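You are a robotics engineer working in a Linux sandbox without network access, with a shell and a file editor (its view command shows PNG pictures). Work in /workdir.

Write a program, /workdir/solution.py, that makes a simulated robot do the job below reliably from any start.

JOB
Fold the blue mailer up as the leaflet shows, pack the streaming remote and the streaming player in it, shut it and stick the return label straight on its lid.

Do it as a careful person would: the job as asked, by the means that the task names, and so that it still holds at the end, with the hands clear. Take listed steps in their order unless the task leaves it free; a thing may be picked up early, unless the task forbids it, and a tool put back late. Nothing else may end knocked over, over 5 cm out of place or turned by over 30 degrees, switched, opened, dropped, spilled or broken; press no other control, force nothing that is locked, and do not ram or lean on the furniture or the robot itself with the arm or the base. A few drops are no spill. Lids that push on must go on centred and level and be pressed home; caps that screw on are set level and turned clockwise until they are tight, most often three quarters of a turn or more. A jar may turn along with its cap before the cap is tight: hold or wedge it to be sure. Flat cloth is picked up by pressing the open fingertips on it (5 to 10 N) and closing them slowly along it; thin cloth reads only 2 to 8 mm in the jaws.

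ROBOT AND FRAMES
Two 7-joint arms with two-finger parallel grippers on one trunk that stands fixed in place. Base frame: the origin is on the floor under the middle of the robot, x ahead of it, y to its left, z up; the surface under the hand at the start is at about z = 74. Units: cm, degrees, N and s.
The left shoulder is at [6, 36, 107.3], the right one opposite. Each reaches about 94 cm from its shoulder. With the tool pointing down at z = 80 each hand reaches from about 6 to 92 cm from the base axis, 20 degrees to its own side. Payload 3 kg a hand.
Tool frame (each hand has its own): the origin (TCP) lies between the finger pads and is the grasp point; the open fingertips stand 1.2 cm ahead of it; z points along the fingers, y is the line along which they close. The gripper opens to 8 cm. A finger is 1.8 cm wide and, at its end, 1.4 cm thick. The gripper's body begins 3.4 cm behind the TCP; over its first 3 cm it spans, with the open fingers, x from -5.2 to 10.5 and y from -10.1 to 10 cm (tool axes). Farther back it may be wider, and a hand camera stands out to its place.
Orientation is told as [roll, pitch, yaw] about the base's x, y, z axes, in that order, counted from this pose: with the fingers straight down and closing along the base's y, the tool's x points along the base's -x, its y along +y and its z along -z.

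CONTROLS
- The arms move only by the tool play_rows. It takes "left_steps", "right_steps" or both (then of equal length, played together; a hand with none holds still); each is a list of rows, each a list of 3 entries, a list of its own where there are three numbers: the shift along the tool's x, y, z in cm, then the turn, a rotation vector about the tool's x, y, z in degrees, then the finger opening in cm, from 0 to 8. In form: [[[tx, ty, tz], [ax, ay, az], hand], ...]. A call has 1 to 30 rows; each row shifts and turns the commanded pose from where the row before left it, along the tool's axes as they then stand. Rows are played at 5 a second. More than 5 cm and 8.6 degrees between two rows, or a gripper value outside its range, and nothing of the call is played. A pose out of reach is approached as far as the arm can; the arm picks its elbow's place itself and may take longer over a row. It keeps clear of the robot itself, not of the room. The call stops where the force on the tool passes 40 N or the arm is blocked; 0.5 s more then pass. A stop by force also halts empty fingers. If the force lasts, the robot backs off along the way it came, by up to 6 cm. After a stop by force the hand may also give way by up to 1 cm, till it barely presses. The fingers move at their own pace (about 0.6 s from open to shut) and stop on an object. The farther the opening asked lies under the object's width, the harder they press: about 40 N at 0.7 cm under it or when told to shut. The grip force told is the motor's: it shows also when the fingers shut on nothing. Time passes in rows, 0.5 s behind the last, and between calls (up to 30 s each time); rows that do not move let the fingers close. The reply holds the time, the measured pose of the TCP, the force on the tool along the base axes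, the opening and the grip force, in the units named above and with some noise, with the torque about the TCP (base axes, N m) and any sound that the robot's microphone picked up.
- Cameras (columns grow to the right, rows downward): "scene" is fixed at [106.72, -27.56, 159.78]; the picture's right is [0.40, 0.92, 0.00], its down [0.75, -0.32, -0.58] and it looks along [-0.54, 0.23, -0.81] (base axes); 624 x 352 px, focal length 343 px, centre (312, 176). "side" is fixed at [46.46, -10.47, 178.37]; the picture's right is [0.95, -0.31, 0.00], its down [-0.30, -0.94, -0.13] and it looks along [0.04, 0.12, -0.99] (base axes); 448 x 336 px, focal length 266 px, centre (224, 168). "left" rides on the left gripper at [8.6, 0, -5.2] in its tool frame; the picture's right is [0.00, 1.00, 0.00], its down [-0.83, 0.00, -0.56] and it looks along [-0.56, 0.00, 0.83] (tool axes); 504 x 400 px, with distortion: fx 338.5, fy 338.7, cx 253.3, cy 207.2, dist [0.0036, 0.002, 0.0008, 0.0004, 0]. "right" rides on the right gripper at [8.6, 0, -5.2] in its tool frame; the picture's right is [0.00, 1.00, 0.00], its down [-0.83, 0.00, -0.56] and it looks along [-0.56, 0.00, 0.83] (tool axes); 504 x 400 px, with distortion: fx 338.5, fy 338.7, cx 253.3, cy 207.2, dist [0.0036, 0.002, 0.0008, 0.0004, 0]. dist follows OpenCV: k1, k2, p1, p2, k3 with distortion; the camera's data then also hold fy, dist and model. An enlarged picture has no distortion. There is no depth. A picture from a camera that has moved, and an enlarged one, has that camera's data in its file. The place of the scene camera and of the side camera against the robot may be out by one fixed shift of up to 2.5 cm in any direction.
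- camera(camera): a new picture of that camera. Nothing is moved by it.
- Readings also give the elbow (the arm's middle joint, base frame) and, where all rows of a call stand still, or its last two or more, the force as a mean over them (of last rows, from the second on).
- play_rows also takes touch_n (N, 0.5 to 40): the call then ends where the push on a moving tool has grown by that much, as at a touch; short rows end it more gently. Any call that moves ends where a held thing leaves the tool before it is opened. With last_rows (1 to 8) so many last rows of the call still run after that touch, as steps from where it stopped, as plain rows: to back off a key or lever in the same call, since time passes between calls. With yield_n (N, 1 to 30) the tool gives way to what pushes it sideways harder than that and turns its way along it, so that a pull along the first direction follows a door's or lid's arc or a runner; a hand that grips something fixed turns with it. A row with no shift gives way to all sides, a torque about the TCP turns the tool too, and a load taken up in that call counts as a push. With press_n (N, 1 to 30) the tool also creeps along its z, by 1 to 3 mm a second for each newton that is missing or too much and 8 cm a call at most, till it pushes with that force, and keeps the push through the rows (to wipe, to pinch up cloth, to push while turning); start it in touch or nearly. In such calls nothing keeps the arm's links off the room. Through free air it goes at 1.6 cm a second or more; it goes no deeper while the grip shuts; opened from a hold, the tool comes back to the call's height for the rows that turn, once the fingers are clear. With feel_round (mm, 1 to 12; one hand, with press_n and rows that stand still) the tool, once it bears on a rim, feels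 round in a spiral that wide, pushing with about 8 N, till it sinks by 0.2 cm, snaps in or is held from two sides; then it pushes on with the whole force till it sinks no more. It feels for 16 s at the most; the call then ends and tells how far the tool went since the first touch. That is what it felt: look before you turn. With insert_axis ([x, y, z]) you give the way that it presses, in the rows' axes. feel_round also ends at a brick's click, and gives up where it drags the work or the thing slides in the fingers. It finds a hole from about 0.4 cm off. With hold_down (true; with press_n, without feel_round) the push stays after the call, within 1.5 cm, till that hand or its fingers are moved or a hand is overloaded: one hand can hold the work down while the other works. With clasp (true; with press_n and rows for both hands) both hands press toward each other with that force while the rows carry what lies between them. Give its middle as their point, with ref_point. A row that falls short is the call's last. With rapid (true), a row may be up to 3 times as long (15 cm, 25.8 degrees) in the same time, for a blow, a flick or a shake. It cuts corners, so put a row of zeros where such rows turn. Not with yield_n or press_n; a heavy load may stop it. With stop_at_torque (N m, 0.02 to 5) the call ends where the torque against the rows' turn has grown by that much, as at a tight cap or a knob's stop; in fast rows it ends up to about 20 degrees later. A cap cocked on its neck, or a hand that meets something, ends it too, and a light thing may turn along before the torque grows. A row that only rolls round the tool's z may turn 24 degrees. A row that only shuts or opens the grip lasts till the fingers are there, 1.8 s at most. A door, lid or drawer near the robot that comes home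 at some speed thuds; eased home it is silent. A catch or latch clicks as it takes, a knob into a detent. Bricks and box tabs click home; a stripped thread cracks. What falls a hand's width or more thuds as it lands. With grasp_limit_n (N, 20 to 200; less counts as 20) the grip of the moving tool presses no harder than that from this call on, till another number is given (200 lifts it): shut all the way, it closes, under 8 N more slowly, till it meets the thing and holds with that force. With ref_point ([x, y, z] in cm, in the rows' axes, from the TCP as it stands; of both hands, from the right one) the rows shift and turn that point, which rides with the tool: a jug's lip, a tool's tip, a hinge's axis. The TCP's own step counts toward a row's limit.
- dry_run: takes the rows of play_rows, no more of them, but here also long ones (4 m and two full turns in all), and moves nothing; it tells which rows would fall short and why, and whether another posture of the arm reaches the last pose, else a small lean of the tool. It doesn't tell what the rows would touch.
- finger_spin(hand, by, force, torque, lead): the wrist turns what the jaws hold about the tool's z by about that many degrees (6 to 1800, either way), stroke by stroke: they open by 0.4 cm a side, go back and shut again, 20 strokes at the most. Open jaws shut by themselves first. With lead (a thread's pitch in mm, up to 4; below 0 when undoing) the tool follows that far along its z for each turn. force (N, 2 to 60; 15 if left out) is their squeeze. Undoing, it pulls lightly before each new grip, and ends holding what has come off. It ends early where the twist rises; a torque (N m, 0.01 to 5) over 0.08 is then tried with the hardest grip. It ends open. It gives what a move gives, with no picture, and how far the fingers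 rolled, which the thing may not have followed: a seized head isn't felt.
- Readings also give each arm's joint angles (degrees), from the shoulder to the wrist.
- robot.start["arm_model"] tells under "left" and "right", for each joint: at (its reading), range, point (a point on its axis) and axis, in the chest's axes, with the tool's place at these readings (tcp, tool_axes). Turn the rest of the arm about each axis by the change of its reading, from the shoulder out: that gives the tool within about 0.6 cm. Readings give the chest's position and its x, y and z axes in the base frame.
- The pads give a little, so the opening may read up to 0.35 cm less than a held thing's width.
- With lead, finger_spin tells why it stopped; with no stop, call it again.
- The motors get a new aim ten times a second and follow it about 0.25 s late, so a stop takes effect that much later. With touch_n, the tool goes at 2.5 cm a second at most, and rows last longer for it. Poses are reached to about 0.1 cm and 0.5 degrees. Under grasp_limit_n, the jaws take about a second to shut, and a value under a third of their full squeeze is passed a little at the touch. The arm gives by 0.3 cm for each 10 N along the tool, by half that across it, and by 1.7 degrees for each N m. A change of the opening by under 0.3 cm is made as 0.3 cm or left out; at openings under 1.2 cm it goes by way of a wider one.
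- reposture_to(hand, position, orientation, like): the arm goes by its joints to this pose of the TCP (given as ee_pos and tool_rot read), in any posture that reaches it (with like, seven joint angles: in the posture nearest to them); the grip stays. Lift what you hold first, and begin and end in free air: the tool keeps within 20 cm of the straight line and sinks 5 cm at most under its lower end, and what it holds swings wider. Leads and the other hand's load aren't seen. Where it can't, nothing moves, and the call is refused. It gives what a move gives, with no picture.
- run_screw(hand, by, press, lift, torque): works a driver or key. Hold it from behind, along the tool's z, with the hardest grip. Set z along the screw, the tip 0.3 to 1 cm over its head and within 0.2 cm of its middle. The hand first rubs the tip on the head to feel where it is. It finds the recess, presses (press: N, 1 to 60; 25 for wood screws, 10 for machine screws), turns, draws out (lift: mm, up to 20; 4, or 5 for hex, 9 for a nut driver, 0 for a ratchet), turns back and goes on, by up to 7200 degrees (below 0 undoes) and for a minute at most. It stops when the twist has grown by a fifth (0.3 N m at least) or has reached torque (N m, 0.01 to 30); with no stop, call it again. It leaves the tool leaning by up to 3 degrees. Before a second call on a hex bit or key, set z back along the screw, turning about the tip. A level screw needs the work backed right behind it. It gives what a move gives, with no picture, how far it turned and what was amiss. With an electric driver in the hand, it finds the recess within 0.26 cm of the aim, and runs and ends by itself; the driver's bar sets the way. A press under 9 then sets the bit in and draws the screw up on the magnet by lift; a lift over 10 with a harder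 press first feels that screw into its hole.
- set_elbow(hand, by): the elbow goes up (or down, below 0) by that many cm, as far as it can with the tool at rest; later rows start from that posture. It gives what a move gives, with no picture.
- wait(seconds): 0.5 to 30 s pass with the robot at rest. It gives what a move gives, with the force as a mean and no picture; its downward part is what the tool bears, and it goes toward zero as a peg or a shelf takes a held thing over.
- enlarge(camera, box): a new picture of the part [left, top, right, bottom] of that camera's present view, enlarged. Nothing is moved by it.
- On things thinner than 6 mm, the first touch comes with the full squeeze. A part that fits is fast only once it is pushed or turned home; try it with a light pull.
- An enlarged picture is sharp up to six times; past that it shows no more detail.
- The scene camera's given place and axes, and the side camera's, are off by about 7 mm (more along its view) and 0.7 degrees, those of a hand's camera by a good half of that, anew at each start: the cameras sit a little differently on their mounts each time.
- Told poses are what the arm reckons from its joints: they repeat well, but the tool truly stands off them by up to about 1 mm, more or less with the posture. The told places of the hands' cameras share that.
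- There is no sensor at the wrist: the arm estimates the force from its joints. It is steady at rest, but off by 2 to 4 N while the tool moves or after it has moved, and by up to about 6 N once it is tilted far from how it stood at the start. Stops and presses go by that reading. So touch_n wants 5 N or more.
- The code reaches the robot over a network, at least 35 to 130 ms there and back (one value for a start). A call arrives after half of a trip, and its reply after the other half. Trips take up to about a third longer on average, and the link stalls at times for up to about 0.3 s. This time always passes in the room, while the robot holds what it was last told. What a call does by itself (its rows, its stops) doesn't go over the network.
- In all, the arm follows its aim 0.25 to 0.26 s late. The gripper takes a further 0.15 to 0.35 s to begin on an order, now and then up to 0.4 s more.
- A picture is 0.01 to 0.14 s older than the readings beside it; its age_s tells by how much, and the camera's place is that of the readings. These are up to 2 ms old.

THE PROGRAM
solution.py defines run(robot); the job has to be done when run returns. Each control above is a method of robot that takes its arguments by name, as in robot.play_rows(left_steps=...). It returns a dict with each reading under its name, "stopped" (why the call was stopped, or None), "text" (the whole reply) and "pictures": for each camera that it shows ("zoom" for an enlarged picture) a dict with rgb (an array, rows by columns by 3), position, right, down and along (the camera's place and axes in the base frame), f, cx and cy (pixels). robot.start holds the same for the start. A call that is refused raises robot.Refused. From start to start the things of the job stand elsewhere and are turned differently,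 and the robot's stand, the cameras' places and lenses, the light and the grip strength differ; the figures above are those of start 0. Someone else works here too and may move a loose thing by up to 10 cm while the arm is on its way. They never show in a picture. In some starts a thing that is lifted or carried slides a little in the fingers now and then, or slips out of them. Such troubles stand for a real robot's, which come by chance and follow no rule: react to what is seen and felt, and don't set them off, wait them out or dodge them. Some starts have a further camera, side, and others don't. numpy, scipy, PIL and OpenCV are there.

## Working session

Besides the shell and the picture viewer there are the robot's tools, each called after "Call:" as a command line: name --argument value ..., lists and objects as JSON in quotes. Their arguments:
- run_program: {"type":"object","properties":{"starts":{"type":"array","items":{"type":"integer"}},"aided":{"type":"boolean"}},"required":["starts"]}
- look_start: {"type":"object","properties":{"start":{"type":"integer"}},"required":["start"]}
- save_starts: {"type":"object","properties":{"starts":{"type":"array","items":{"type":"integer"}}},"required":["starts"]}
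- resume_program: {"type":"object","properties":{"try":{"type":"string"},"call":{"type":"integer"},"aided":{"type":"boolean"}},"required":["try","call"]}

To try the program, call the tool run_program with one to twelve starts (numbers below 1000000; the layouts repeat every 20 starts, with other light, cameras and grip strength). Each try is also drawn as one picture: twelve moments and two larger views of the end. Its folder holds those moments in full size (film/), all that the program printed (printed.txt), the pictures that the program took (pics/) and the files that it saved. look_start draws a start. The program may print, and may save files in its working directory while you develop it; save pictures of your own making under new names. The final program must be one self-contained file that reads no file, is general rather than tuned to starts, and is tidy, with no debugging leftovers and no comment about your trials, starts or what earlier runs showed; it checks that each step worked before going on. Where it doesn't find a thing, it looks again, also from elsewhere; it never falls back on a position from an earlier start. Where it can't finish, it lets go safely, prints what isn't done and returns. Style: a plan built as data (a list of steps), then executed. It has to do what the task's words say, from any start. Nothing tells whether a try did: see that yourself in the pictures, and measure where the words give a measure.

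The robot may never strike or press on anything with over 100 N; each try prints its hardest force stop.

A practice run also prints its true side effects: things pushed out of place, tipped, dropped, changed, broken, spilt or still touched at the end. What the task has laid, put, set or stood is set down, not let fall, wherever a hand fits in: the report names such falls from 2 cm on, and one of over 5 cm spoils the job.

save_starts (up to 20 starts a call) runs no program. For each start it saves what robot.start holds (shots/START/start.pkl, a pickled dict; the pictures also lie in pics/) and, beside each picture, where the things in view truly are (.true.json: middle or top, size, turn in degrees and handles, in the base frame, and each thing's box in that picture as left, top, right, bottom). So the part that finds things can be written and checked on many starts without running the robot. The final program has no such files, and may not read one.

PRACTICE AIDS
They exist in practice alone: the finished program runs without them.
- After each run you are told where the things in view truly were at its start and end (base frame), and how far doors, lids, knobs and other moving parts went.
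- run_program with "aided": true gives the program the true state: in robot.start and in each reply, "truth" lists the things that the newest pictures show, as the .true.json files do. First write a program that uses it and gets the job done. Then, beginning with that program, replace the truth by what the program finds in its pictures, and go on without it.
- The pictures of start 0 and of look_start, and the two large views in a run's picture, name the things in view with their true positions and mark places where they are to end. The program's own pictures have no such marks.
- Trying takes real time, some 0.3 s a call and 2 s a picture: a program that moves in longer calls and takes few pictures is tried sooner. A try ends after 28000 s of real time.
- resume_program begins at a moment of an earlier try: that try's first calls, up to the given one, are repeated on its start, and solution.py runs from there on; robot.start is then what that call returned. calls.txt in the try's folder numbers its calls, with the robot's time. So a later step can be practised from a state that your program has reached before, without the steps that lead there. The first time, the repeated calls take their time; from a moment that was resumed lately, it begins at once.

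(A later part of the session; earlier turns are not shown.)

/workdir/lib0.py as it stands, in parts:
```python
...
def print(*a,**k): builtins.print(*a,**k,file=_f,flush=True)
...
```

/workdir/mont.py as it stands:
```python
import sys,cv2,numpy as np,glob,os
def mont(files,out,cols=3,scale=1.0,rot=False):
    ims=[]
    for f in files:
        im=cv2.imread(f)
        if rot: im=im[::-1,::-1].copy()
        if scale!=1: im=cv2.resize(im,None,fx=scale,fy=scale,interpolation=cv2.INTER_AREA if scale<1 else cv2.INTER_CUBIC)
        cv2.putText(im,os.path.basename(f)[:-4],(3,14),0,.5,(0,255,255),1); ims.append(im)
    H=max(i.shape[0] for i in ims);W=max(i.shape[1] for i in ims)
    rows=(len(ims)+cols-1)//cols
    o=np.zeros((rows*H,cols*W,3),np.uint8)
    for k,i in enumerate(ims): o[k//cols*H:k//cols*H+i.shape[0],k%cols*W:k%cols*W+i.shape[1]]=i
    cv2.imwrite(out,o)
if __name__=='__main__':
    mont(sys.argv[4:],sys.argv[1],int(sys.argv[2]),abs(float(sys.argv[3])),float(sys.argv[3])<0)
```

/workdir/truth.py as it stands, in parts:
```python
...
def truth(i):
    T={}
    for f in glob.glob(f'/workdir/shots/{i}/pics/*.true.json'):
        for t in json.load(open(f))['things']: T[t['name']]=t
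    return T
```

```bash
cd /workdir; cat kin.py; cat k1.py; cat truth.py; cat rect.py; ls start0/pics
```

```text
"offline Panda model: reach and arm-to-arm clearance"
import numpy as np
from scipy.spatial.transform import Rotation as Rot
DH=[(0,33.3,0),(0,0,-90),(0,31.6,90),(8.25,0,90),(-8.25,38.4,-90),(0,0,90),(8.8,0,90)]
LO=np.radians([-164,-99,-164,-174,-164,1,-164]); HI=np.radians([164,99,164,-6,164,213,164])
LIM={'right':(LO,HI),'left':(LO+np.radians([0]*6+[90]),HI+np.radians([0]*6+[90]))}
BASE={'left':np.array([6,36,74.]),'right':np.array([6,-36,74.])}
HOME=np.radians([0,-10,0,-140,0,130,45])
def fk(h,q):
    T=np.eye(4); T[:3,3]=BASE[h]; out=[]
    for (a,d,al),t in zip(DH,q):
        ca,sa=np.cos(np.radians(al)),np.sin(np.radians(al)); c,s=np.cos(t),np.sin(t)
        T=T@np.array([[c,-s,0,a],[s*ca,c*ca,-sa,-d*sa],[s*sa,c*sa,ca,d*ca],[0,0,0,1]]); out.append(T)
    E=np.eye(4); E[:3,:3]=Rot.from_euler('z',135,degrees=True).as_matrix(); E[2,3]=21.9
    return out+[T@E]          # last frame: fingertip
def ik(h,p,R,q,it=60):
    q=q.copy(); LO,HI=LIM[h]
    for _ in range(it):
        F=fk(h,q); e=np.r_[p-F[-1][:3,3],20*Rot.from_matrix(R@F[-1][:3,:3].T).as_rotvec()]
        J=np.array([np.r_[np.cross(T[:3,2],F[-1][:3,3]-T[:3,3]),20*T[:3,2]] for T in F[:7]]).T
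        Ji=J.T@np.linalg.inv(J@J.T+1.0*np.eye(6)); n=np.linalg.norm(e)
        mid=(HOME-q)*np.array([.3,.3,1,.3,.6,.3,.05])
        lim=np.maximum(0,LO+.25-q)-np.maximum(0,q-HI+.25)
        dq=Ji@(e*min(1,6/max(n,1e-9)))+(np.eye(7)-Ji@J)@(.15*mid+.8*lim)
        q=np.clip(q+dq,LO,HI)
        if n<.02 and np.abs(dq).max()<2e-3: break
    return q,n
CAPS=[(0,(0,0,-33.3),(0,0,-5),7),(1,(0,0,-6),(0,0,6),6.5),(2,(0,0,-22),(0,0,-7),6.5),(2,(0,0,-7),(8.25,4,0),6),(3,(0,0,-6),(0,0,6),6.5),(3,(0,0,4),(-8.25,8,0),6),(4,(0,0,-31),(0,0,-21),6),
 (4,(0,6,-20),(0,9,-6),3.5),(4,(0,6,0),(0,8,0),5),(5,(0,0,-1),(0,0,1),5),(5,(8.8,-1,0),(8.8,4,0),4.6),(6,(0,0,5),(0,0,7),4.5),(6,(0,0,8),(4.5,4.5,8),2.5),
 (7,(0,-7.5,-9),(0,7.5,-9),3),(7,(0,-8,-6.7),(0,8,-6.7),2.2),(7,(9.3,0,-8.2),(3,0,-11),1.8),(7,(-3.6,0,-7),(-3.6,0,-9),2)]
NAMES='base sh up up2 elb elb2 fore fore2 bulge w5 w6 w7 knob hand1 hand2 cam box'.split()
def caps(h,q):
    F=fk(h,q); t=np.linspace(0,1,6)[:,None]
    return np.array([(np.array(a)*(1-t)+np.array(b)*t)@F[i][:3,:3].T+F[i][:3,3] for i,a,b,r in CAPS])
RAD=np.array([c[3] for c in CAPS])
def gap(ql,qr):
    A,B=caps('left',ql),caps('right',qr)
    D=np.linalg.norm(A[:,None,:,None]-B[None,:,None,:],axis=-1).min((2,3))-RAD[:,None]-RAD[None]
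    i,j=np.unravel_index(D.argmin(),D.shape); return D[i,j],NAMES[i]+'/'+NAMES[j]
def own(h,q):
    A=caps(h,q); D=np.linalg.norm(A[:2,None,:,None]-A[None,8:,None,:],axis=-1).min((2,3))-RAD[:2,None]-RAD[None,8:]
    return D.min()
def margin(q,h):
    LO,HI=LIM[h]
    m=np.degrees(np.minimum(q-LO,HI-q)); return m.min(),m.argmin()+1
def reach(h,p,R,yaw):
    "from home, by way of an upright hand with this yaw"
    LO,HI=LIM[h]; q=HOME.copy(); q[6]=np.clip(np.radians(45-yaw)+np.arctan2(p[1]-BASE[h][1],p[0]-6),LO[6],HI[6]); q[0]=np.arctan2(p[1]-BASE[h][1],p[0]-6)
    return ik(h,p,R,q,200)
if __name__=='__main__':
    print(fk('left',np.radians([1.93,-14.77,-2.42,-145.77,-.82,131,45]))[-1].round(2))
    print(fk('right',np.radians([21.1,-6.2,5.4,-130.4,.7,124.2,71]))[-1].round(2))
from kin import *
from truth import truth
def rot(ax,d): return Rot.from_rotvec(np.array(ax,float)*np.radians(d)).as_matrix()
X,Y,Z=np.eye(3)
def cs(a): return np.cos(np.radians(a)),np.sin(np.radians(a))
def ori(yaw=0,lean=0,to=0):
    c,s=cs(to); return rot([-s,c,0],lean)@rot(Z,yaw)@np.diag([-1.,1,-1])
def sol(h,o,fy,p,yaw,lean=0,to=0):
    M=rot(Z,fy); return reach(h,o+M@np.array(p,float),M@ori(yaw,lean,to),yaw+fy)
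if __name__=='__main__':
    o=np.array([55.3,-5.3,74])
    for L,R in ((((6,2,.5),-90,20,90),((-12,-4,.1),0)),(((6,3,.5),-90,25,90),((-5.3,-4,3),90)),(((0,5.2,3.8),-90,40,90),((0,-5,.4),90)),(((0,2.75,2.7),-90),((0,-7.3,.65),90,25,-90))):
        a=sol('left',o,3,*L); b=sol('right',o,3,*R); print(gap(a[0],b[0]),a[1],b[1])
    print(sol('right',np.zeros(3),0,(28,-25,94),0,35,180))
    for i in range(20):
        m=truth(i)['blue mailer']; o=np.array([*m['centre'][:2],74]); fy=m['yaw']+90; line=f'{i:2d} {o[:2]} {fy:4.0f}'
        for s in (1,-1):
            H,Fo=('left','right')[::s]; qh,e=sol(H,o,fy,(4.3,-s*1,.5),-180*s,25,0); res=[]
            for p,lean in (((-12,-s*4.5,.1),0),((-11.5,-s*4.5,1.5),25),((-6.3,-s*4.5,4.5),25),((-2.3,-s*4.5,3),25)):
                q,e2=sol(Fo,o,fy,p,0,lean,180); g=gap(*((qh,q)[::s])); res.append((g[0],margin(q)[0],own(Fo,q),e2))
            r=np.array(res); line+=f' | hold e{e:.1f} m{margin(qh)[0]:3.0f} gap{r[:,0].min():5.1f} m{r[:,1].min():3.0f} own{r[:,2].min():3.0f} e{r[:,3].max():.1f}'
        print(line)
import json,pickle,glob
def truth(i):
    T={}
    for f in glob.glob(f'/workdir/shots/{i}/pics/*.true.json'):
        for t in json.load(open(f))['things']: T[t['name']]=t
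    return T
import cv2,pickle,numpy as np
def rectify(c,x0=20,x1=100,y0=-65,y1=55,S=3,z=74):
    U,V=np.meshgrid(np.arange(x1,x0,-1/S),np.arange(y1,y0,-1/S),indexing='ij')
    P=np.stack([U,V,U*0+z],-1)
    d=P-c['position']; zz=d@c['along']; x=c['cx']+c['f']*(d@c['right'])/zz-.5; y=c['cy']+c['f']*(d@c['down'])/zz-.5
    return cv2.remap(c['rgb'],x.astype('f4'),y.astype('f4'),cv2.INTER_LINEAR)
if __name__=='__main__':
    ims=[]
    for i in range(20):
        d=pickle.load(open(f'shots/{i}/start.pkl','rb'))
        im=rectify(d['pictures']['scene'])
        for x in (30,40): cv2.line(im,(0,(100-x)*3),(360,(100-x)*3),(255,0,0),1)
        cv2.putText(im,str(i),(5,20),0,.7,(255,255,0),2); ims.append(im)
    cv2.imwrite('v/a.png',np.vstack([np.hstack(ims[k*4:k*4+4]) for k in range(5)])[...,::-1])
000_left.json
000_left.png
000_right.json
000_right.png
000_scene.json
000_scene.png
000_side.json
000_side.png
```

View /workdir/start0/pics/000_scene.png

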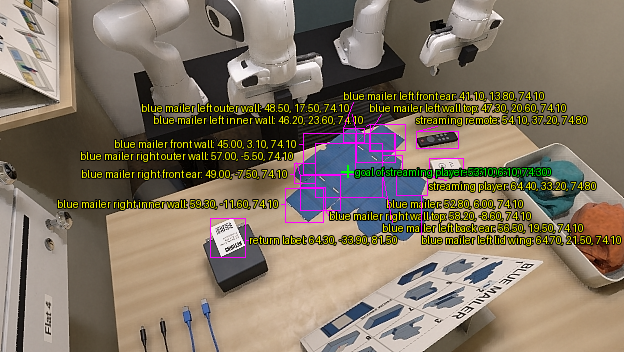

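View /workdir/start0/pics/000_side.png

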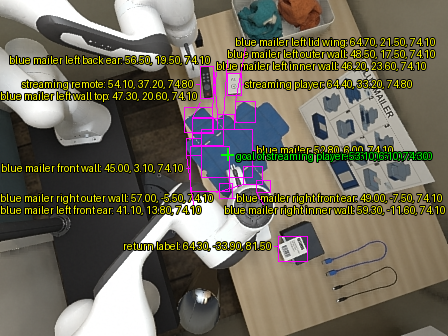

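```bash
cd /workdir; ls runs; ls runs/*023*; cat e1.py; cat geo.py; cat sil.py | head -60; python3 -c "
from truth import truth
import json
for k,t in truth(12).items(): print(json.dumps(t))
"
```

```text
002_start1
003_start1
004_start12
005_start12
006_start12
007_start12
008_start12
009_start12
010_start12
011_start12
012_start12
013_start12
014_start12
015_start12
016_start12
017_start12
018_start12
019_start6
020_start12
021_start12
022_start12
023_start12
024_start12
025_start12
026_start12
027_start12
028_start12
calls.txt
film
film.png
log.txt
pics
printed.txt
solution.py
def run(robot):
    import pickle
    b=Bot(robot); out=[]
    # the left camera looks level at the right hand
    RL=rot(X,-56)@ori(-90)
    b.go(left=([55,35,110],ori(-90),8),right=([55,-25,105],ori(),8))
    b.go(left=([55,18,104],RL,8))
    for yaw,g in ((0,0),(90,0),(90,8)):
        b.go(right=([55,-22,108],ori(yaw),g),hold=5)
        r=robot.camera(camera='left'); p=r['pictures']['left']
        out.append((p,b.last['right_ee_pos'],b.last['right_tool_rot'],g))
    pickle.dump(out,open('sil.pkl','wb'))
from truth import *
import numpy as np, collections
acc=collections.defaultdict(list)
for i in range(20):
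    T=truth(i); c=np.array(T['blue mailer']['centre'][:2])
    ax=[ (t['axis'],n) for n,t in T.items() if 'axis' in t]
    # refine yaw with pivots
    a=np.radians(T['blue mailer']['yaw']+90)
    ang=[]
    for n,t in T.items():
        if 'centre' in t and ('inner wall' in n or 'wall top' in n):
            d=np.array(t['centre'][:2])-c; ang.append(np.arctan2(-d[0],d[1]) if 'left' in n else np.arctan2(d[0],-d[1]))
    if ang: a=np.mean(ang)
    M=np.array([[np.cos(a),np.sin(a)],[-np.sin(a),np.cos(a)]])
    for n,t in T.items():
        if 'axis' in t:
            acc[n].append(np.r_[M@(np.array(t['pivot'][:2])-c),M@(np.array(t['centre'][:2])-c),M@(np.array(t.get('handles',[[np.nan]*2])[0][:2])-c)])
for n in sorted(acc): print(n,len(acc[n]),np.mean(acc[n],0).round(2))
import pickle,numpy as np,cv2
from scipy.spatial.transform import Rotation as Rot
out=pickle.load(open('runs/028_start12/sil.pkl','rb')); ims=[]
for p,pos,r,g in out:
    print(np.round(p['position'],1),np.round(p['along'],2),np.round(p['down'],2),pos,r)
    S=14; X,Zz=np.meshgrid(np.arange(-14,14,1/S),np.arange(24,-3,-1/S))
    P=np.stack([pos[0]+X,pos[1]+0*X,pos[2]-1.2+Zz],-1); d=P-p['position']; z=d@p['along']
    im=cv2.remap(p['rgb'],(p['cx']+p['f']*(d@p['right'])/z-.5).astype('f4'),(p['cy']+p['f']*(d@p['down'])/z-.5).astype('f4'),cv2.INTER_CUBIC)
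    for x in range(-12,13,2): cv2.line(im,((x+14)*S,0),((x+14)*S,27*S),(255,0,0) if x==0 else (0,200,0),1) if x%4==0 else None
    for z in range(0,24,4): cv2.line(im,(0,(24-z)*S),(28*S,(24-z)*S),(0,200,0),1)
    ims.append(im)
cv2.imwrite('v/a.png',np.hstack(ims)[...,::-1])
{"name": "blue mailer", "centre": [55.3, -5.3, 74.1], "size": [18.6, 10.8, 0.3], "yaw": -87.0, "tilt": 0, "foot_top_z": [74.0, 74.3], "box": [-13, -2, 54, 79]}
{"name": "streaming remote", "centre": [47.3, 25.4, 74.8], "size": [3.6, 13.2, 1.6], "yaw": -68.0, "tilt": 0, "foot_top_z": [74.0, 75.6], "box": [254, -1, 284, 9]}
{"name": "blue mailer inside", "top": [55.7, -5.3, 74.3], "size": [14.2, 8.1], "yaw": -87.0}
{"name": "streaming player", "centre": [65.1, 24.0, 74.8], "size": [5.2, 8.8, 1.7], "yaw": -109.0, "tilt": 0, "foot_top_z": [74.0, 75.7], "box": [205, 76, 272, 163]}
{"name": "return label", "centre": [59.4, -44.0, 81.5], "size": [6.0, 8.5, 0.0], "yaw": -78.0, "tilt": 0, "foot_top_z": [81.4, 81.6]}
{"name": "blue mailer right inner wall", "centre": [56.2, -24.1, 74.1], "handles": [[56.4, -26.3, 74.1]], "moves": "turns", "axis": [-1.0, -0.05, 0.0], "pivot": [56.1, -21.2, 74.1], "now": 0.0, "shut_open": [90.0, 0.0]}
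{"name": "blue mailer right wall top", "centre": [56.1, -20.9, 74.1], "moves": "turns", "axis": [-1.0, -0.05, 0.0], "pivot": [56.1, -20.5, 74.1], "now": 0.0, "shut_open": [90.0, 0.0]}
{"name": "blue mailer right outer wall", "centre": [55.9, -17.6, 74.1], "moves": "turns", "axis": [-1.0, -0.05, 0.0], "pivot": [55.8, -14.7, 74.1], "now": -0.0, "shut_open": [90.0, 0.0]}
{"name": "blue mailer right front ear", "centre": [47.7, -17.1, 74.1], "handles": [[48.1, -18.9, 74.1]], "moves": "turns", "axis": [-1.0, -0.05, 0.0], "pivot": [47.3, -14.7, 74.1], "now": -0.0, "shut_open": [90.0, 0.0]}
{"name": "blue mailer right back ear", "centre": [64.1, -16.3, 74.1], "handles": [[63.8, -18.1, 74.1]], "moves": "turns", "axis": [-1.0, -0.05, 0.0], "pivot": [64.2, -13.9, 74.1], "now": 0.0, "shut_open": [90.0, 0.0]}
{"name": "label feeder", "centre": [63.4, -43.1, 77.7], "size": [12.0, 11.8, 7.5], "yaw": -78.0, "tilt": 0, "foot_top_z": [74.0, 81.5]}
{"name": "blue mailer front wall", "centre": [47.0, -5.8, 74.1], "moves": "turns", "axis": [-0.05, 1.0, 0.0], "pivot": [49.9, -5.6, 74.1], "now": 0.0, "shut_open": [90.0, 0.0]}
{"name": "blue mailer right lid wing", "centre": [72.4, -14.8, 74.1], "handles": [[73.6, -16.8, 74.1]], "moves": "turns", "axis": [-1.0, -0.05, 0.0], "pivot": [72.1, -12.7, 74.1], "now": 0.0, "shut_open": [90.0, 0.0]}
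{"name": "blue mailer left inner wall", "centre": [54.3, 13.5, 74.1], "handles": [[54.2, 15.6, 74.1]], "moves": "turns", "axis": [1.0, 0.05, 0.0], "pivot": [54.5, 10.6, 74.1], "now": 0.0, "shut_open": [90.0, 0.0], "box": [95, -1, 167, 70]}
{"name": "blue mailer back wall", "centre": [63.6, -4.9, 74.1], "moves": "turns", "axis": [0.05, -1.0, 0.0], "pivot": [60.7, -5.1, 74.1], "now": -0.0, "shut_open": [90.0, 0.0], "box": [-13, 75, 71, 132]}
{"name": "blue mailer left wall top", "centre": [54.5, 10.2, 74.1], "moves": "turns", "axis": [1.0, 0.05, 0.0], "pivot": [54.5, 9.9, 74.1], "now": 0.0, "shut_open": [90.0, 0.0], "box": [88, -1, 113, 70]}
```

```bash
cd /workdir; sed -n '/^def run/,$p' runs/023_start12/solution.py; cat runs/023_start12/log.txt | cut -c1-200; ls v; ls runs/002_start1/pics runs/003_start1/pics
```

```text
def run(robot):
    b=Bot(robot); C=('left',)
    b.go(left=([55,30,105],ori(),0),right=([50,-35,105],ori(),0))
    b.truth('start'); b.frame()
    H=ori(90,10,-90); L=ori(-90); g=4.2; w=g/2+1.3
    b.go(right=[([0,-20,25],ori(90),5),([0,-5,8],H,5)],left=[([0,30,25],L,g),([0,24,5],L,g)])
    def P(side,v,z,psi,rho,lam=0):
        R=rot(X,-lam)@rot(Z,-psi)@rot(Y,-rho)@L
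        return (V(side*w,v,z)-R@V(-.9,side*w,0),R,g)
    def hold(mode):
        H=ori(90,10,-90) if mode[0] else ori(90)
        b.go(right=([0,-5,1.5],H,5),left=P(1,24,2,5,0),hold=2); b.fix('right'); b.fix('left')
        z0=.46 if mode[0] else .3
        if mode[1]=='pos': b.go(right=([0,-5,z0-mode[2]*.047],H,5),step=.15,hold=3)
        else:
            b.go(right=([0,-5,z0+.1],H,5),step=.15,hold=1)
            b.go(right=([0,-5,z0+.1],H,5),hold=8,press_n=mode[2],hold_down=True)
        b.st(f'press {mode}')
    for mode,dz in (((1,'pos',15),2),((1,'pos',8),0),((0,'pos',15),0),((1,'hd',12),0),((0,'hd',12),0)):
        hold(mode); push=.3
        b.truth(); b.frame()
        b.go(left=P(1,22.6,1+dz,5,0),hold=2); b.fix('left'); b.go(left=P(1,22.6,.1+dz,5,0),step=.15,hold=2)
        b.go(left=P(1,22-push,.1+dz,5,0),step=.15); b.st('pushed')
        b.go(left=[P(1,22-push-.15*h,.1+h+dz,5,np.degrees(h/(2*w))) for h in (.25,.5,.75,1)]); b.st('up'); b.truth('lifted',C)
        rho=np.degrees(1/(2*w))
        for q in [P(1,22-push-.15,1.1+dz,a,rho) for a in (2.5,0)]+[P(-1,22-push-.15,.12+dz,-a,rho) for a in (2.5,5,8)]:
            r=b.go(left=q,hold=2); b.st('swap'); b.truth('swap',C)
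            if r['stopped']: break
  <start>  | box [55.3, -5.3, 74.1] -87.0 0
  frame [55.3  -5.31 74.  ] 2.96
[press (1, 'pos', 15)] t=12.8 l:[ 0.08 25.13  2.1 ] F[ 0.5 -0.1  0.8] g4.2 r:[ 0.05 -5.02  0.46] F[-6.5 -1.7 18. ] g4.99
  <>  | box [55.3, -5.3, 74.1] -87.0 0
  frame [55.3  -5.32 74.  ] 2.95
[pushed] t=19.1 l:[ 0.05 22.92  2.22] F[ 0.6  0.7 -0.2] g4.2 r:[ 0.06 -5.    0.46] F[-6.1 -1.3 17.7] g4.99
[up] t=20.4 l:[ 0.09 22.67  2.62] F[ 0.9  0.4 -0.1] g4.2 r:[ 0.06 -5.    0.46] F[-5.9 -1.4 17.5] g4.99
  <lifted>  | box [55.3, -5.3, 74.1] -87.0 0
[swap] t=21.7 l:[ 0.06 22.54  2.62] F[-0.7  0.7 -0.3] g4.2 r:[ 0.07 -5.    0.46] F[-6.2 -1.7 17.9] g4.99
  <swap>  | box [55.3, -5.3, 74.1] -87.0 0
[swap] t=22.9 l:[-0.02 22.44  2.67] F[-0.8  0.5  0.2] g4.2 r:[ 0.07 -5.    0.46] F[-6.1 -1.5 17.8] g4.99
  <swap>  | box [55.3, -5.3, 74.1] -87.0 0
[swap] t=24.2 l:[-0.08 22.55  2.7 ] F[-0.9  0.2 -0.9] g4.2 r:[ 0.07 -5.    0.46] F[-6.1 -1.4 17.8] g4.99
  <swap>  | box [55.3, -5.3, 74.1] -87.0 0
[swap] t=25.4 l:[-0.15 22.7   2.67] F[ 0.3 -0.   0.9] g4.2 r:[ 0.07 -5.    0.46] F[-5.9 -1.3 17.6] g4.99
  <swap>  | box [55.3, -5.3, 74.1] -87.0 0
[swap] t=26.7 l:[-0.2  22.89  2.71] F[-1.  -0.1  0.7] g4.2 r:[ 0.07 -5.    0.46] F[-6.  -1.4 17.7] g4.99
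  <swap>  | box [55.3, -5.3, 74.1] -87.0 0
[press (1, 'pos', 8)] t=31.1 l:[ 0.06 25.13  2.13] F[-0.8 -1.1  0.4] g4.2 r:[ 0.05 -5.    0.5 ] F[2.  2.8 5. ] g4.99
  <>  | box [55.3, -5.3, 74.1] -87.0 0
  frame [55.32 -5.31 74.  ] 2.83
[pushed] t=36.6 l:[ 0.08 23.02  0.08] F[1.1 2.8 0.3] g4.2 r:[ 0.02 -5.02  0.49] F[1.5 2.4 5.2] g4.99
[up] t=38.0 l:[ 0.15 22.8   0.6 ] F[-0.5  1.9 -0.3] g4.18 r:[-0.02 -5.12  0.49] F[0.8 0.6 5.9] g4.99
  <lifted> LI=1 LO=3 LT=2 | box [55.3, -5.5, 74.1] -87.0 0
[swap] t=39.2 l:[ 0.07 22.67  0.56] F[1.1 3.3 1.5] g4.2 r:[-0.02 -5.12  0.49] F[ 0.6 -0.1  6.3] g4.99
  <swap> LI=1 LO=3 LT=2 | box [55.3, -5.5, 74.1] -87.0 0
[swap] t=40.5 l:[ 0.03 22.51  0.55] F[0.8 5.6 0.4] g4.2 r:[-0.01 -5.13  0.49] F[ 0.8 -0.2  6.3] g4.99
  <swap> LI=1 LT=1 | box [55.4, -5.6, 74.1] -87.0 0
[swap] t=41.8 l:[-0.09 22.64  0.53] F[ 1.2  3.1 -0.1] g4.18 r:[-0.02 -5.13  0.49] F[ 0.4 -0.6  6.5] g4.99
  <swap> LI=1 LT=1 | box [55.3, -5.6, 74.1] -87.0 0
[swap] t=43.0 l:[-0.16 22.78  0.53] F[-0.3  1.9  0.4] g4.18 r:[-0.02 -5.13  0.49] F[ 0.4 -0.6  6.5] g4.99
  <swap> LI=1 LT=1 | box [55.3, -5.6, 74.1] -87.0 0
[swap] t=44.3 l:[-0.22 22.94  0.56] F[ 0.2  2.3 -0.4] g4.18 r:[-0.02 -5.13  0.49] F[ 0.5 -0.5  6.4] g4.99
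  <swap> LI=1 LT=1 | box [55.3, -5.6, 74.1] -87.0 0
[press (0, 'pos', 15)] t=49.7 l:[ 0.09 25.19  2.03] F[1.8 0.  0.6] g4.2 r:[ 0.05 -4.99  0.35] F[-3.3 -0.4 15.3] g5.02
  <> LI=1 LT=1 | box [55.3, -5.6, 74.1] -87.0 0
  frame [55.34 -5.56 74.  ] 3.1
[pushed] t=55.0 l:[ 0.11 23.01  0.04] F[0.5 3.4 0.8] g4.18 r:[ 0.04 -4.75  0.35] F[-3.2 -0.6 15.2] g5.02
[up] t=56.4 l:[ 0.17 22.89  0.59] F[1.3 4.  1.4] g4.2 r:[ 0.04 -4.75  0.35] F[-2.8 -0.2 15. ] g5.02
  <lifted> LI=2 LO=4 LT=3 | box [55.4, -5.6, 74.1] -87.0 0
[swap] t=57.6 l:[ 0.1  22.75  0.57] F[0.5 4.8 1.4] g4.2 r:[ 0.04 -4.75  0.35] F[-3.  -0.7 15.1] g5.02
  <swap> LI=3 LO=4 LT=3 | box [55.4, -5.6, 74.1] -87.0 0
[swap] t=58.9 l:[ 0.07 22.7   0.56] F[-0.4  6.1  0.7] g4.2 r:[ 0.05 -4.75  0.35] F[-3.  -0.8 15.2] g5.02
  <swap> LI=3 LO=3 LT=3 | box [55.4, -5.6, 74.1] -87.0 0
[swap] t=60.1 l:[-0.07 22.75  0.57] F[0.2 6.1 0.1] g4.18 r:[ 0.05 -4.78  0.35] F[-3.  -1.1 15. ] g5.02
  <swap> LI=3 LO=3 LT=3 | box [55.3, -5.6, 74.1] -87.0 0
[swap] t=61.4 l:[-0.13 22.9   0.55] F[ 0.1  3.9 -0.8] g4.18 r:[ 0.05 -4.78  0.35] F[-3.  -1.2 15. ] g5.02
  <swap> LI=3 LO=3 LT=3 | box [55.3, -5.6, 74.1] -87.0 0
[swap] t=62.6 l:[-0.19 23.04  0.57] F[1.2 3.9 0.2] g4.18 r:[ 0.05 -4.78  0.35] F[-3.1 -1.3 15. ] g5.02
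  <swap> LI=3 LO=3 LT=3 | box [55.3, -5.6, 74.1] -87.0 0
[press (1, 'hd', 12)] t=68.6 l:[ 0.08 25.08  2.03] F[ 0.3 -0.   0.3] g4.2 r:[ 0.09 -5.04  0.47] F[-1.  -3.5 12.3] g5.02
  <> LI=1 LT=1 | box [55.4, -5.5, 74.1] -87.0 0
  frame [55.4  -5.53 74.  ] 3.54
[pushed] t=74.1 l:[ 0.14 23.02  0.07] F[0.1 2.  0.1] g4.2 r:[-0.01 -5.05  0.47] F[-1.  -3.6 12.4] g5.02
[up] t=75.5 l:[ 0.21 22.91  0.53] F[0.6 4.6 0.7] g4.22 r:[-0.01 -5.06  0.47] F[-0.9 -3.5 12.1] g5.02
  <lifted> LI=2 LO=3 LT=2 | box [55.4, -5.5, 74.1] -87.0 0
[swap] t=76.8 l:[ 0.19 22.78  0.54] F[-0.5  4.3 -0.5] g4.2 r:[-0.01 -5.06  0.47] F[-1.  -3.7 12.3] g5.02
  <swap> LI=2 LO=3 LT=2 | box [55.4, -5.5, 74.1] -87.0 0
[swap] t=78.0 l:[ 0.09 22.68  0.57] F[1.3 5.  0.4] g4.2 r:[-0.01 -5.06  0.47] F[-1.1 -3.8 12.4] g5.02
  <swap> LI=2 LO=3 LT=2 | box [55.4, -5.5, 74.1] -86.0 0
[swap] t=79.3 l:[-0.02 22.78  0.53] F[0.4 5.2 0.5] g4.18 r:[-0.02 -5.07  0.47] F[-1.4 -4.1 12.4] g5.02
  <swap> LI=2 LO=3 LT=2 | box [55.4, -5.6, 74.1] -86.0 0
[swap] t=80.6 l:[-0.08 22.92  0.54] F[-0.7  3.9  0.5] g4.18 r:[-0.02 -5.08  0.47] F[-1.3 -4.2 12.4] g5.02
  <swap> LI=2 LO=3 LT=2 | box [55.4, -5.6, 74.1] -86.0 0
[swap] t=81.8 l:[-0.17 23.08  0.54] F[1.1 4.  0.4] g4.18 r:[-0.02 -5.08  0.47] F[-1.4 -4.2 12.4] g5.02
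  <swap> LI=2 LO=3 LT=2 | box [55.4, -5.6, 74.1] -86.0 0
[press (0, 'hd', 12)] t=87.2 l:[ 0.15 25.18  2.01] F[ 0.1 -0.1  0.9] g4.2 r:[ 0.08 -4.99  0.35] F[-2.9 -0.4 11.4] g4.95
  <> LI=1 LT=1 | box [55.4, -5.5, 74.1] -86.0 0
  frame [55.39 -5.53 74.  ] 3.76
[pushed] t=92.7 l:[ 0.1  23.04  0.18] F[0.4 3.3 1.2] g4.2 r:[ 0.07 -4.98  0.35] F[-2.9 -0.4 11.4] g4.95
[up] t=94.1 l:[ 0.15 22.84  0.59] F[-0.3  3.   0.2] g4.18 r:[ 0.08 -5.04  0.35] F[-2.1 -0.9 11.5] g4.97
  <lifted> LI=2 LO=4 LT=2 | box [55.4, -5.6, 74.1] -86.0 0
[swap] t=95.3 l:[ 0.11 22.71  0.62] F[0.6 2.9 0.3] g4.22 r:[ 0.08 -5.04  0.35] F[-2.  -1.3 11.6] g4.97
  <swap> LI=2 LO=4 LT=2 | box [55.4, -5.6, 74.1] -86.0 0
[swap] t=96.6 l:[ 0.03 22.59  0.63] F[ 1.1  3.1 -0.1] g4.2 r:[ 0.08 -5.04  0.35] F[-2.2 -1.6 11.9] g4.97
  <swap> LI=2 LO=4 LT=2 | box [55.4, -5.6, 74.1] -86.0 0
[swap] t=97.8 l:[-0.06 22.7   0.63] F[-0.2  3.3  0.2] g4.18 r:[ 0.06 -5.02  0.34] F[-2.2 -1.9 11.8] g4.97
  <swap> LI=2 LO=4 LT=2 | box [55.4, -5.6, 74.1] -86.0 0
[swap] t=99.1 l:[-0.12 22.84  0.65] F[-1.2  2.5  0.8] g4.18 r:[ 0.06 -5.02  0.34] F[-2.1 -1.8 11.8] g4.97
  <swap> LI=2 LO=4 LT=2 | box [55.4, -5.6, 74.1] -86.0 0
[swap] t=100.4 l:[-0.17 23.01  0.64] F[-0.1  2.3  1. ] g4.18 r:[ 0.06 -5.02  0.34] F[-2.  -1.7 11.8] g4.97
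  <swap> LI=2 LO=4 LT=2 | box [55.4, -5.6, 74.1] -86.0 0
a.png
all0.png
all1.png
b.png
runs/002_start1/pics:
000_left.json
000_left.png
000_right.json
000_right.png
000_scene.json
000_scene.png
000_side.json
000_side.png
004_left.json
004_left.png
005_zoom.json
005_zoom.png
006_zoom.json
006_zoom.png
007_zoom.json
007_zoom.png
008_zoom.json
008_zoom.png
009_zoom.json
009_zoom.png
011_left.json
011_left.png
012_zoom.json
012_zoom.png
013_zoom.json
013_zoom.png
014_zoom.json
014_zoom.png
015_zoom.json
015_zoom.png
016_zoom.json
016_zoom.png

runs/003_start1/pics:
000_left.json
000_left.png
000_right.json
000_right.png
000_scene.json
000_scene.png
000_side.json
000_side.png
004_left.json
004_left.png
005_zoom.json
005_zoom.png
006_zoom.json
006_zoom.png
007_zoom.json
007_zoom.png
008_zoom.json
008_zoom.png
009_zoom.json
009_zoom.png
010_zoom.json
010_zoom.png
011_zoom.json
011_zoom.png
012_zoom.json
012_zoom.png
013_zoom.json
013_zoom.png
014_zoom.json
014_zoom.png
018_right.json
018_right.png
019_zoom.json
019_zoom.png
023_right.json
023_right.png
024_zoom.json
024_zoom.png
026_right.json
026_right.png
027_zoom.json
027_zoom.png
031_left.json
031_left.png
032_zoom.json
032_zoom.png
033_left.json
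033_left.png
034_zoom.json
034_zoom.png
037_left.json
037_left.png
038_zoom.json
038_zoom.png
039_left.json
039_left.png
040_zoom.json
040_zoom.png
043_left.json
043_left.png
044_zoom.json
044_zoom.png
```

```bash
cd /workdir; python3 mont.py v/a.png 3 0.9 runs/002_start1/pics/004_left.png runs/002_start1/pics/00[5-9]_zoom.png runs/002_start1/pics/01[2-4]_zoom.png; sed -n '/^def run/,$p' runs/025_start12/solution.py; cat runs/025_start12/log.txt | cut -c1-150 | head -40
```

```text
def run(robot):
    b=Bot(robot); C=('left','scene')
    b.truth('start'); b.frame(); b.st()
    L=ori(-90); g=4.2; w=g/2+1.3
    def P(side,v,z,psi,rho,lam=0,up=0):
        R=rot(X,-lam)@rot(Z,-psi)@rot(Y,-rho)@L
        return (V(side*w,v,z)-R@V(-.9,side*w,-up),R,g)
    def E(a):
        c,s=cs(a); f=min(1,(a-6)/15)
        return P(-1,21.7-10.2*(1-c),10.2*s,-8,8*(1-f),30*f,.9)
    def chk(tag):
        b.truth(tag,C); return b.T['blue mailer left outer wall']['now']
    k0=8
    for a in (14,22,30,40,50,60,70,80):
        b.go(left=[E(k) for k in range(k0,a+1,2)],hold=2); b.st(a); k0=a+2
        if chk(a)<2: return
        if a in (40,60):
            for k in range(a-10,9,-10):
                b.go(left=[E(k+5),E(k)]); chk(f'back {k}')
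            k0=12
    for k in range(a-10,9,-10):
        b.go(left=[E(k+5),E(k)]); chk(f'back {k}')
    robot.wait(seconds=20); b.truth('20 s',C)
  <start> LI=2 LO=4 LT=2 | box [55.4, -5.6, 74.1] -86.0 0
  frame [55.38 -5.63 74.  ] 3.92
[] t=100.4 l:[-0.08 23.12  0.64] F[-0.1  2.3  1. ] g4.18 r:[ 0.06 -4.94  0.36] F[-2.  -1.7 11.8] g4.97
[14] t=102.3 l:[-0.14 22.48  1.49] F[1.1 0.8 1.6] g4.18 r:[ 0.09 -4.98  0.36] F[-2.  -2.6 11.3] g4.99
  <14> LI=6 LO=6 LT=7 | box [55.4, -5.8, 74.1] -86.0 0
[22] t=104.3 l:[-0.17 21.63  2.41] F[ 1.5 -0.2  0.2] g4.18 r:[ 0.09 -4.96  0.36] F[-1.1 -1.4 10.9] g4.99
  <22> LI=8 LO=10 LT=9 | box [55.4, -5.7, 74.1] -86.0 0
[30] t=106.2 l:[-0.19 21.02  3.66] F[1.2 2.  1.8] g4.18 r:[ 0.09 -4.96  0.36] F[-1.2 -1.9 11.3] g4.99
  <30> LI=10 LO=14 LT=11 | box [55.4, -5.7, 74.1] -86.0 0
[40] t=108.3 l:[-0.15 20.01  5.13] F[-0.4  0.6  1.4] g4.2 r:[ 0.09 -4.96  0.36] F[-1.2 -1.9 11.2] g4.99
  <40> LI=12 LO=21 LT=14 | box [55.4, -5.7, 74.1] -86.0 0
  <back 30> LI=8 LO=17 LT=9 | box [55.4, -5.7, 74.1] -86.0 0
  <back 20> LI=5 LO=12 LT=5 | box [55.4, -5.7, 74.1] -86.0 0
  <back 10> LI=2 LO=7 LT=2 | box [55.4, -5.7, 74.1] -86.0 0
[50] t=117.3 l:[-0.16 18.71  6.35] F[ 1.6 -0.8  0.5] g4.18 r:[ 0.14 -4.95  0.35] F[-2.7 -3.  13.2] g4.99
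  <50> LI=9 LO=33 LT=10 | box [55.4, -5.8, 74.1] -86.0 0
[60] t=119.4 l:[-0.19 17.26  7.4 ] F[ 0.9 -0.4  1.4] g4.2 r:[ 0.14 -4.95  0.34] F[-2.4 -2.5 13. ] g4.99
  <60> LI=9 LO=42 LT=10 | box [55.4, -5.8, 74.1] -86.0 0
  <back 50> LI=6 LO=36 LT=7 | box [55.4, -5.8, 74.1] -86.0 0
  <back 40> LI=4 LO=30 LT=5 | box [55.4, -5.8, 74.1] -86.0 0
  <back 30> LI=3 LO=23 LT=3 | box [55.4, -5.8, 74.1] -86.0 0
  <back 20> LI=1 LO=17 LT=1 | box [55.4, -5.8, 74.1] -86.0 0
  <back 10> LI=1 LO=17 LT=1 | box [55.4, -5.8, 74.1] -86.0 0
STOP stopped in row 8 (right hand): the force on the tool passed its limit at 40 N (the readings are from after the stop); the commanded pose is now t
[70] t=128.1 l:[-0.1  21.58  2.42] F[ 1.8 -2.4  0.2] g4.2 r:[ 0.13 -4.87  0.37] F[ 1.3  1.2 -1. ] g4.99
  <70> LI=2 LO=18 LT=1 | box [55.4, -5.9, 74.2] -85.0 0
[80] t=130.6 l:[-0.28 13.98  8.61] F[ 0.8 -0.9  0.7] g4.2 r:[ 0.14 -4.89  0.4 ] F[ 0.8  0.6 -0.6] g4.99
  <80> LI=6 LO=47 LT=7 | box [56.3, -8.8, 74.2] -82.0 0
  <back 70> LI=5 LO=40 LT=6 | box [56.3, -8.8, 74.2] -82.0 0
  <back 60> LI=1 LO=19 | box [56.3, -8.8, 74.1] -82.0 0
  <back 50> LI=1 LO=19 | box [56.3, -8.8, 74.2] -82.0 0
  <back 40> LI=1 LO=19 | box [56.3, -8.8, 74.1] -82.0 0
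  <back 30> LI=1 LO=19 | box [56.3, -8.8, 74.1] -82.0 0
  <back 20> LI=1 LO=19 | box [56.3, -8.8, 74.2] -82.0 0
  <back 10> LI=1 LO=19 | box [56.3, -8.8, 74.2] -82.0 0
  <20 s> LI=1 LO=19 | box [56.3, -8.8, 74.2] -82.0 0
```

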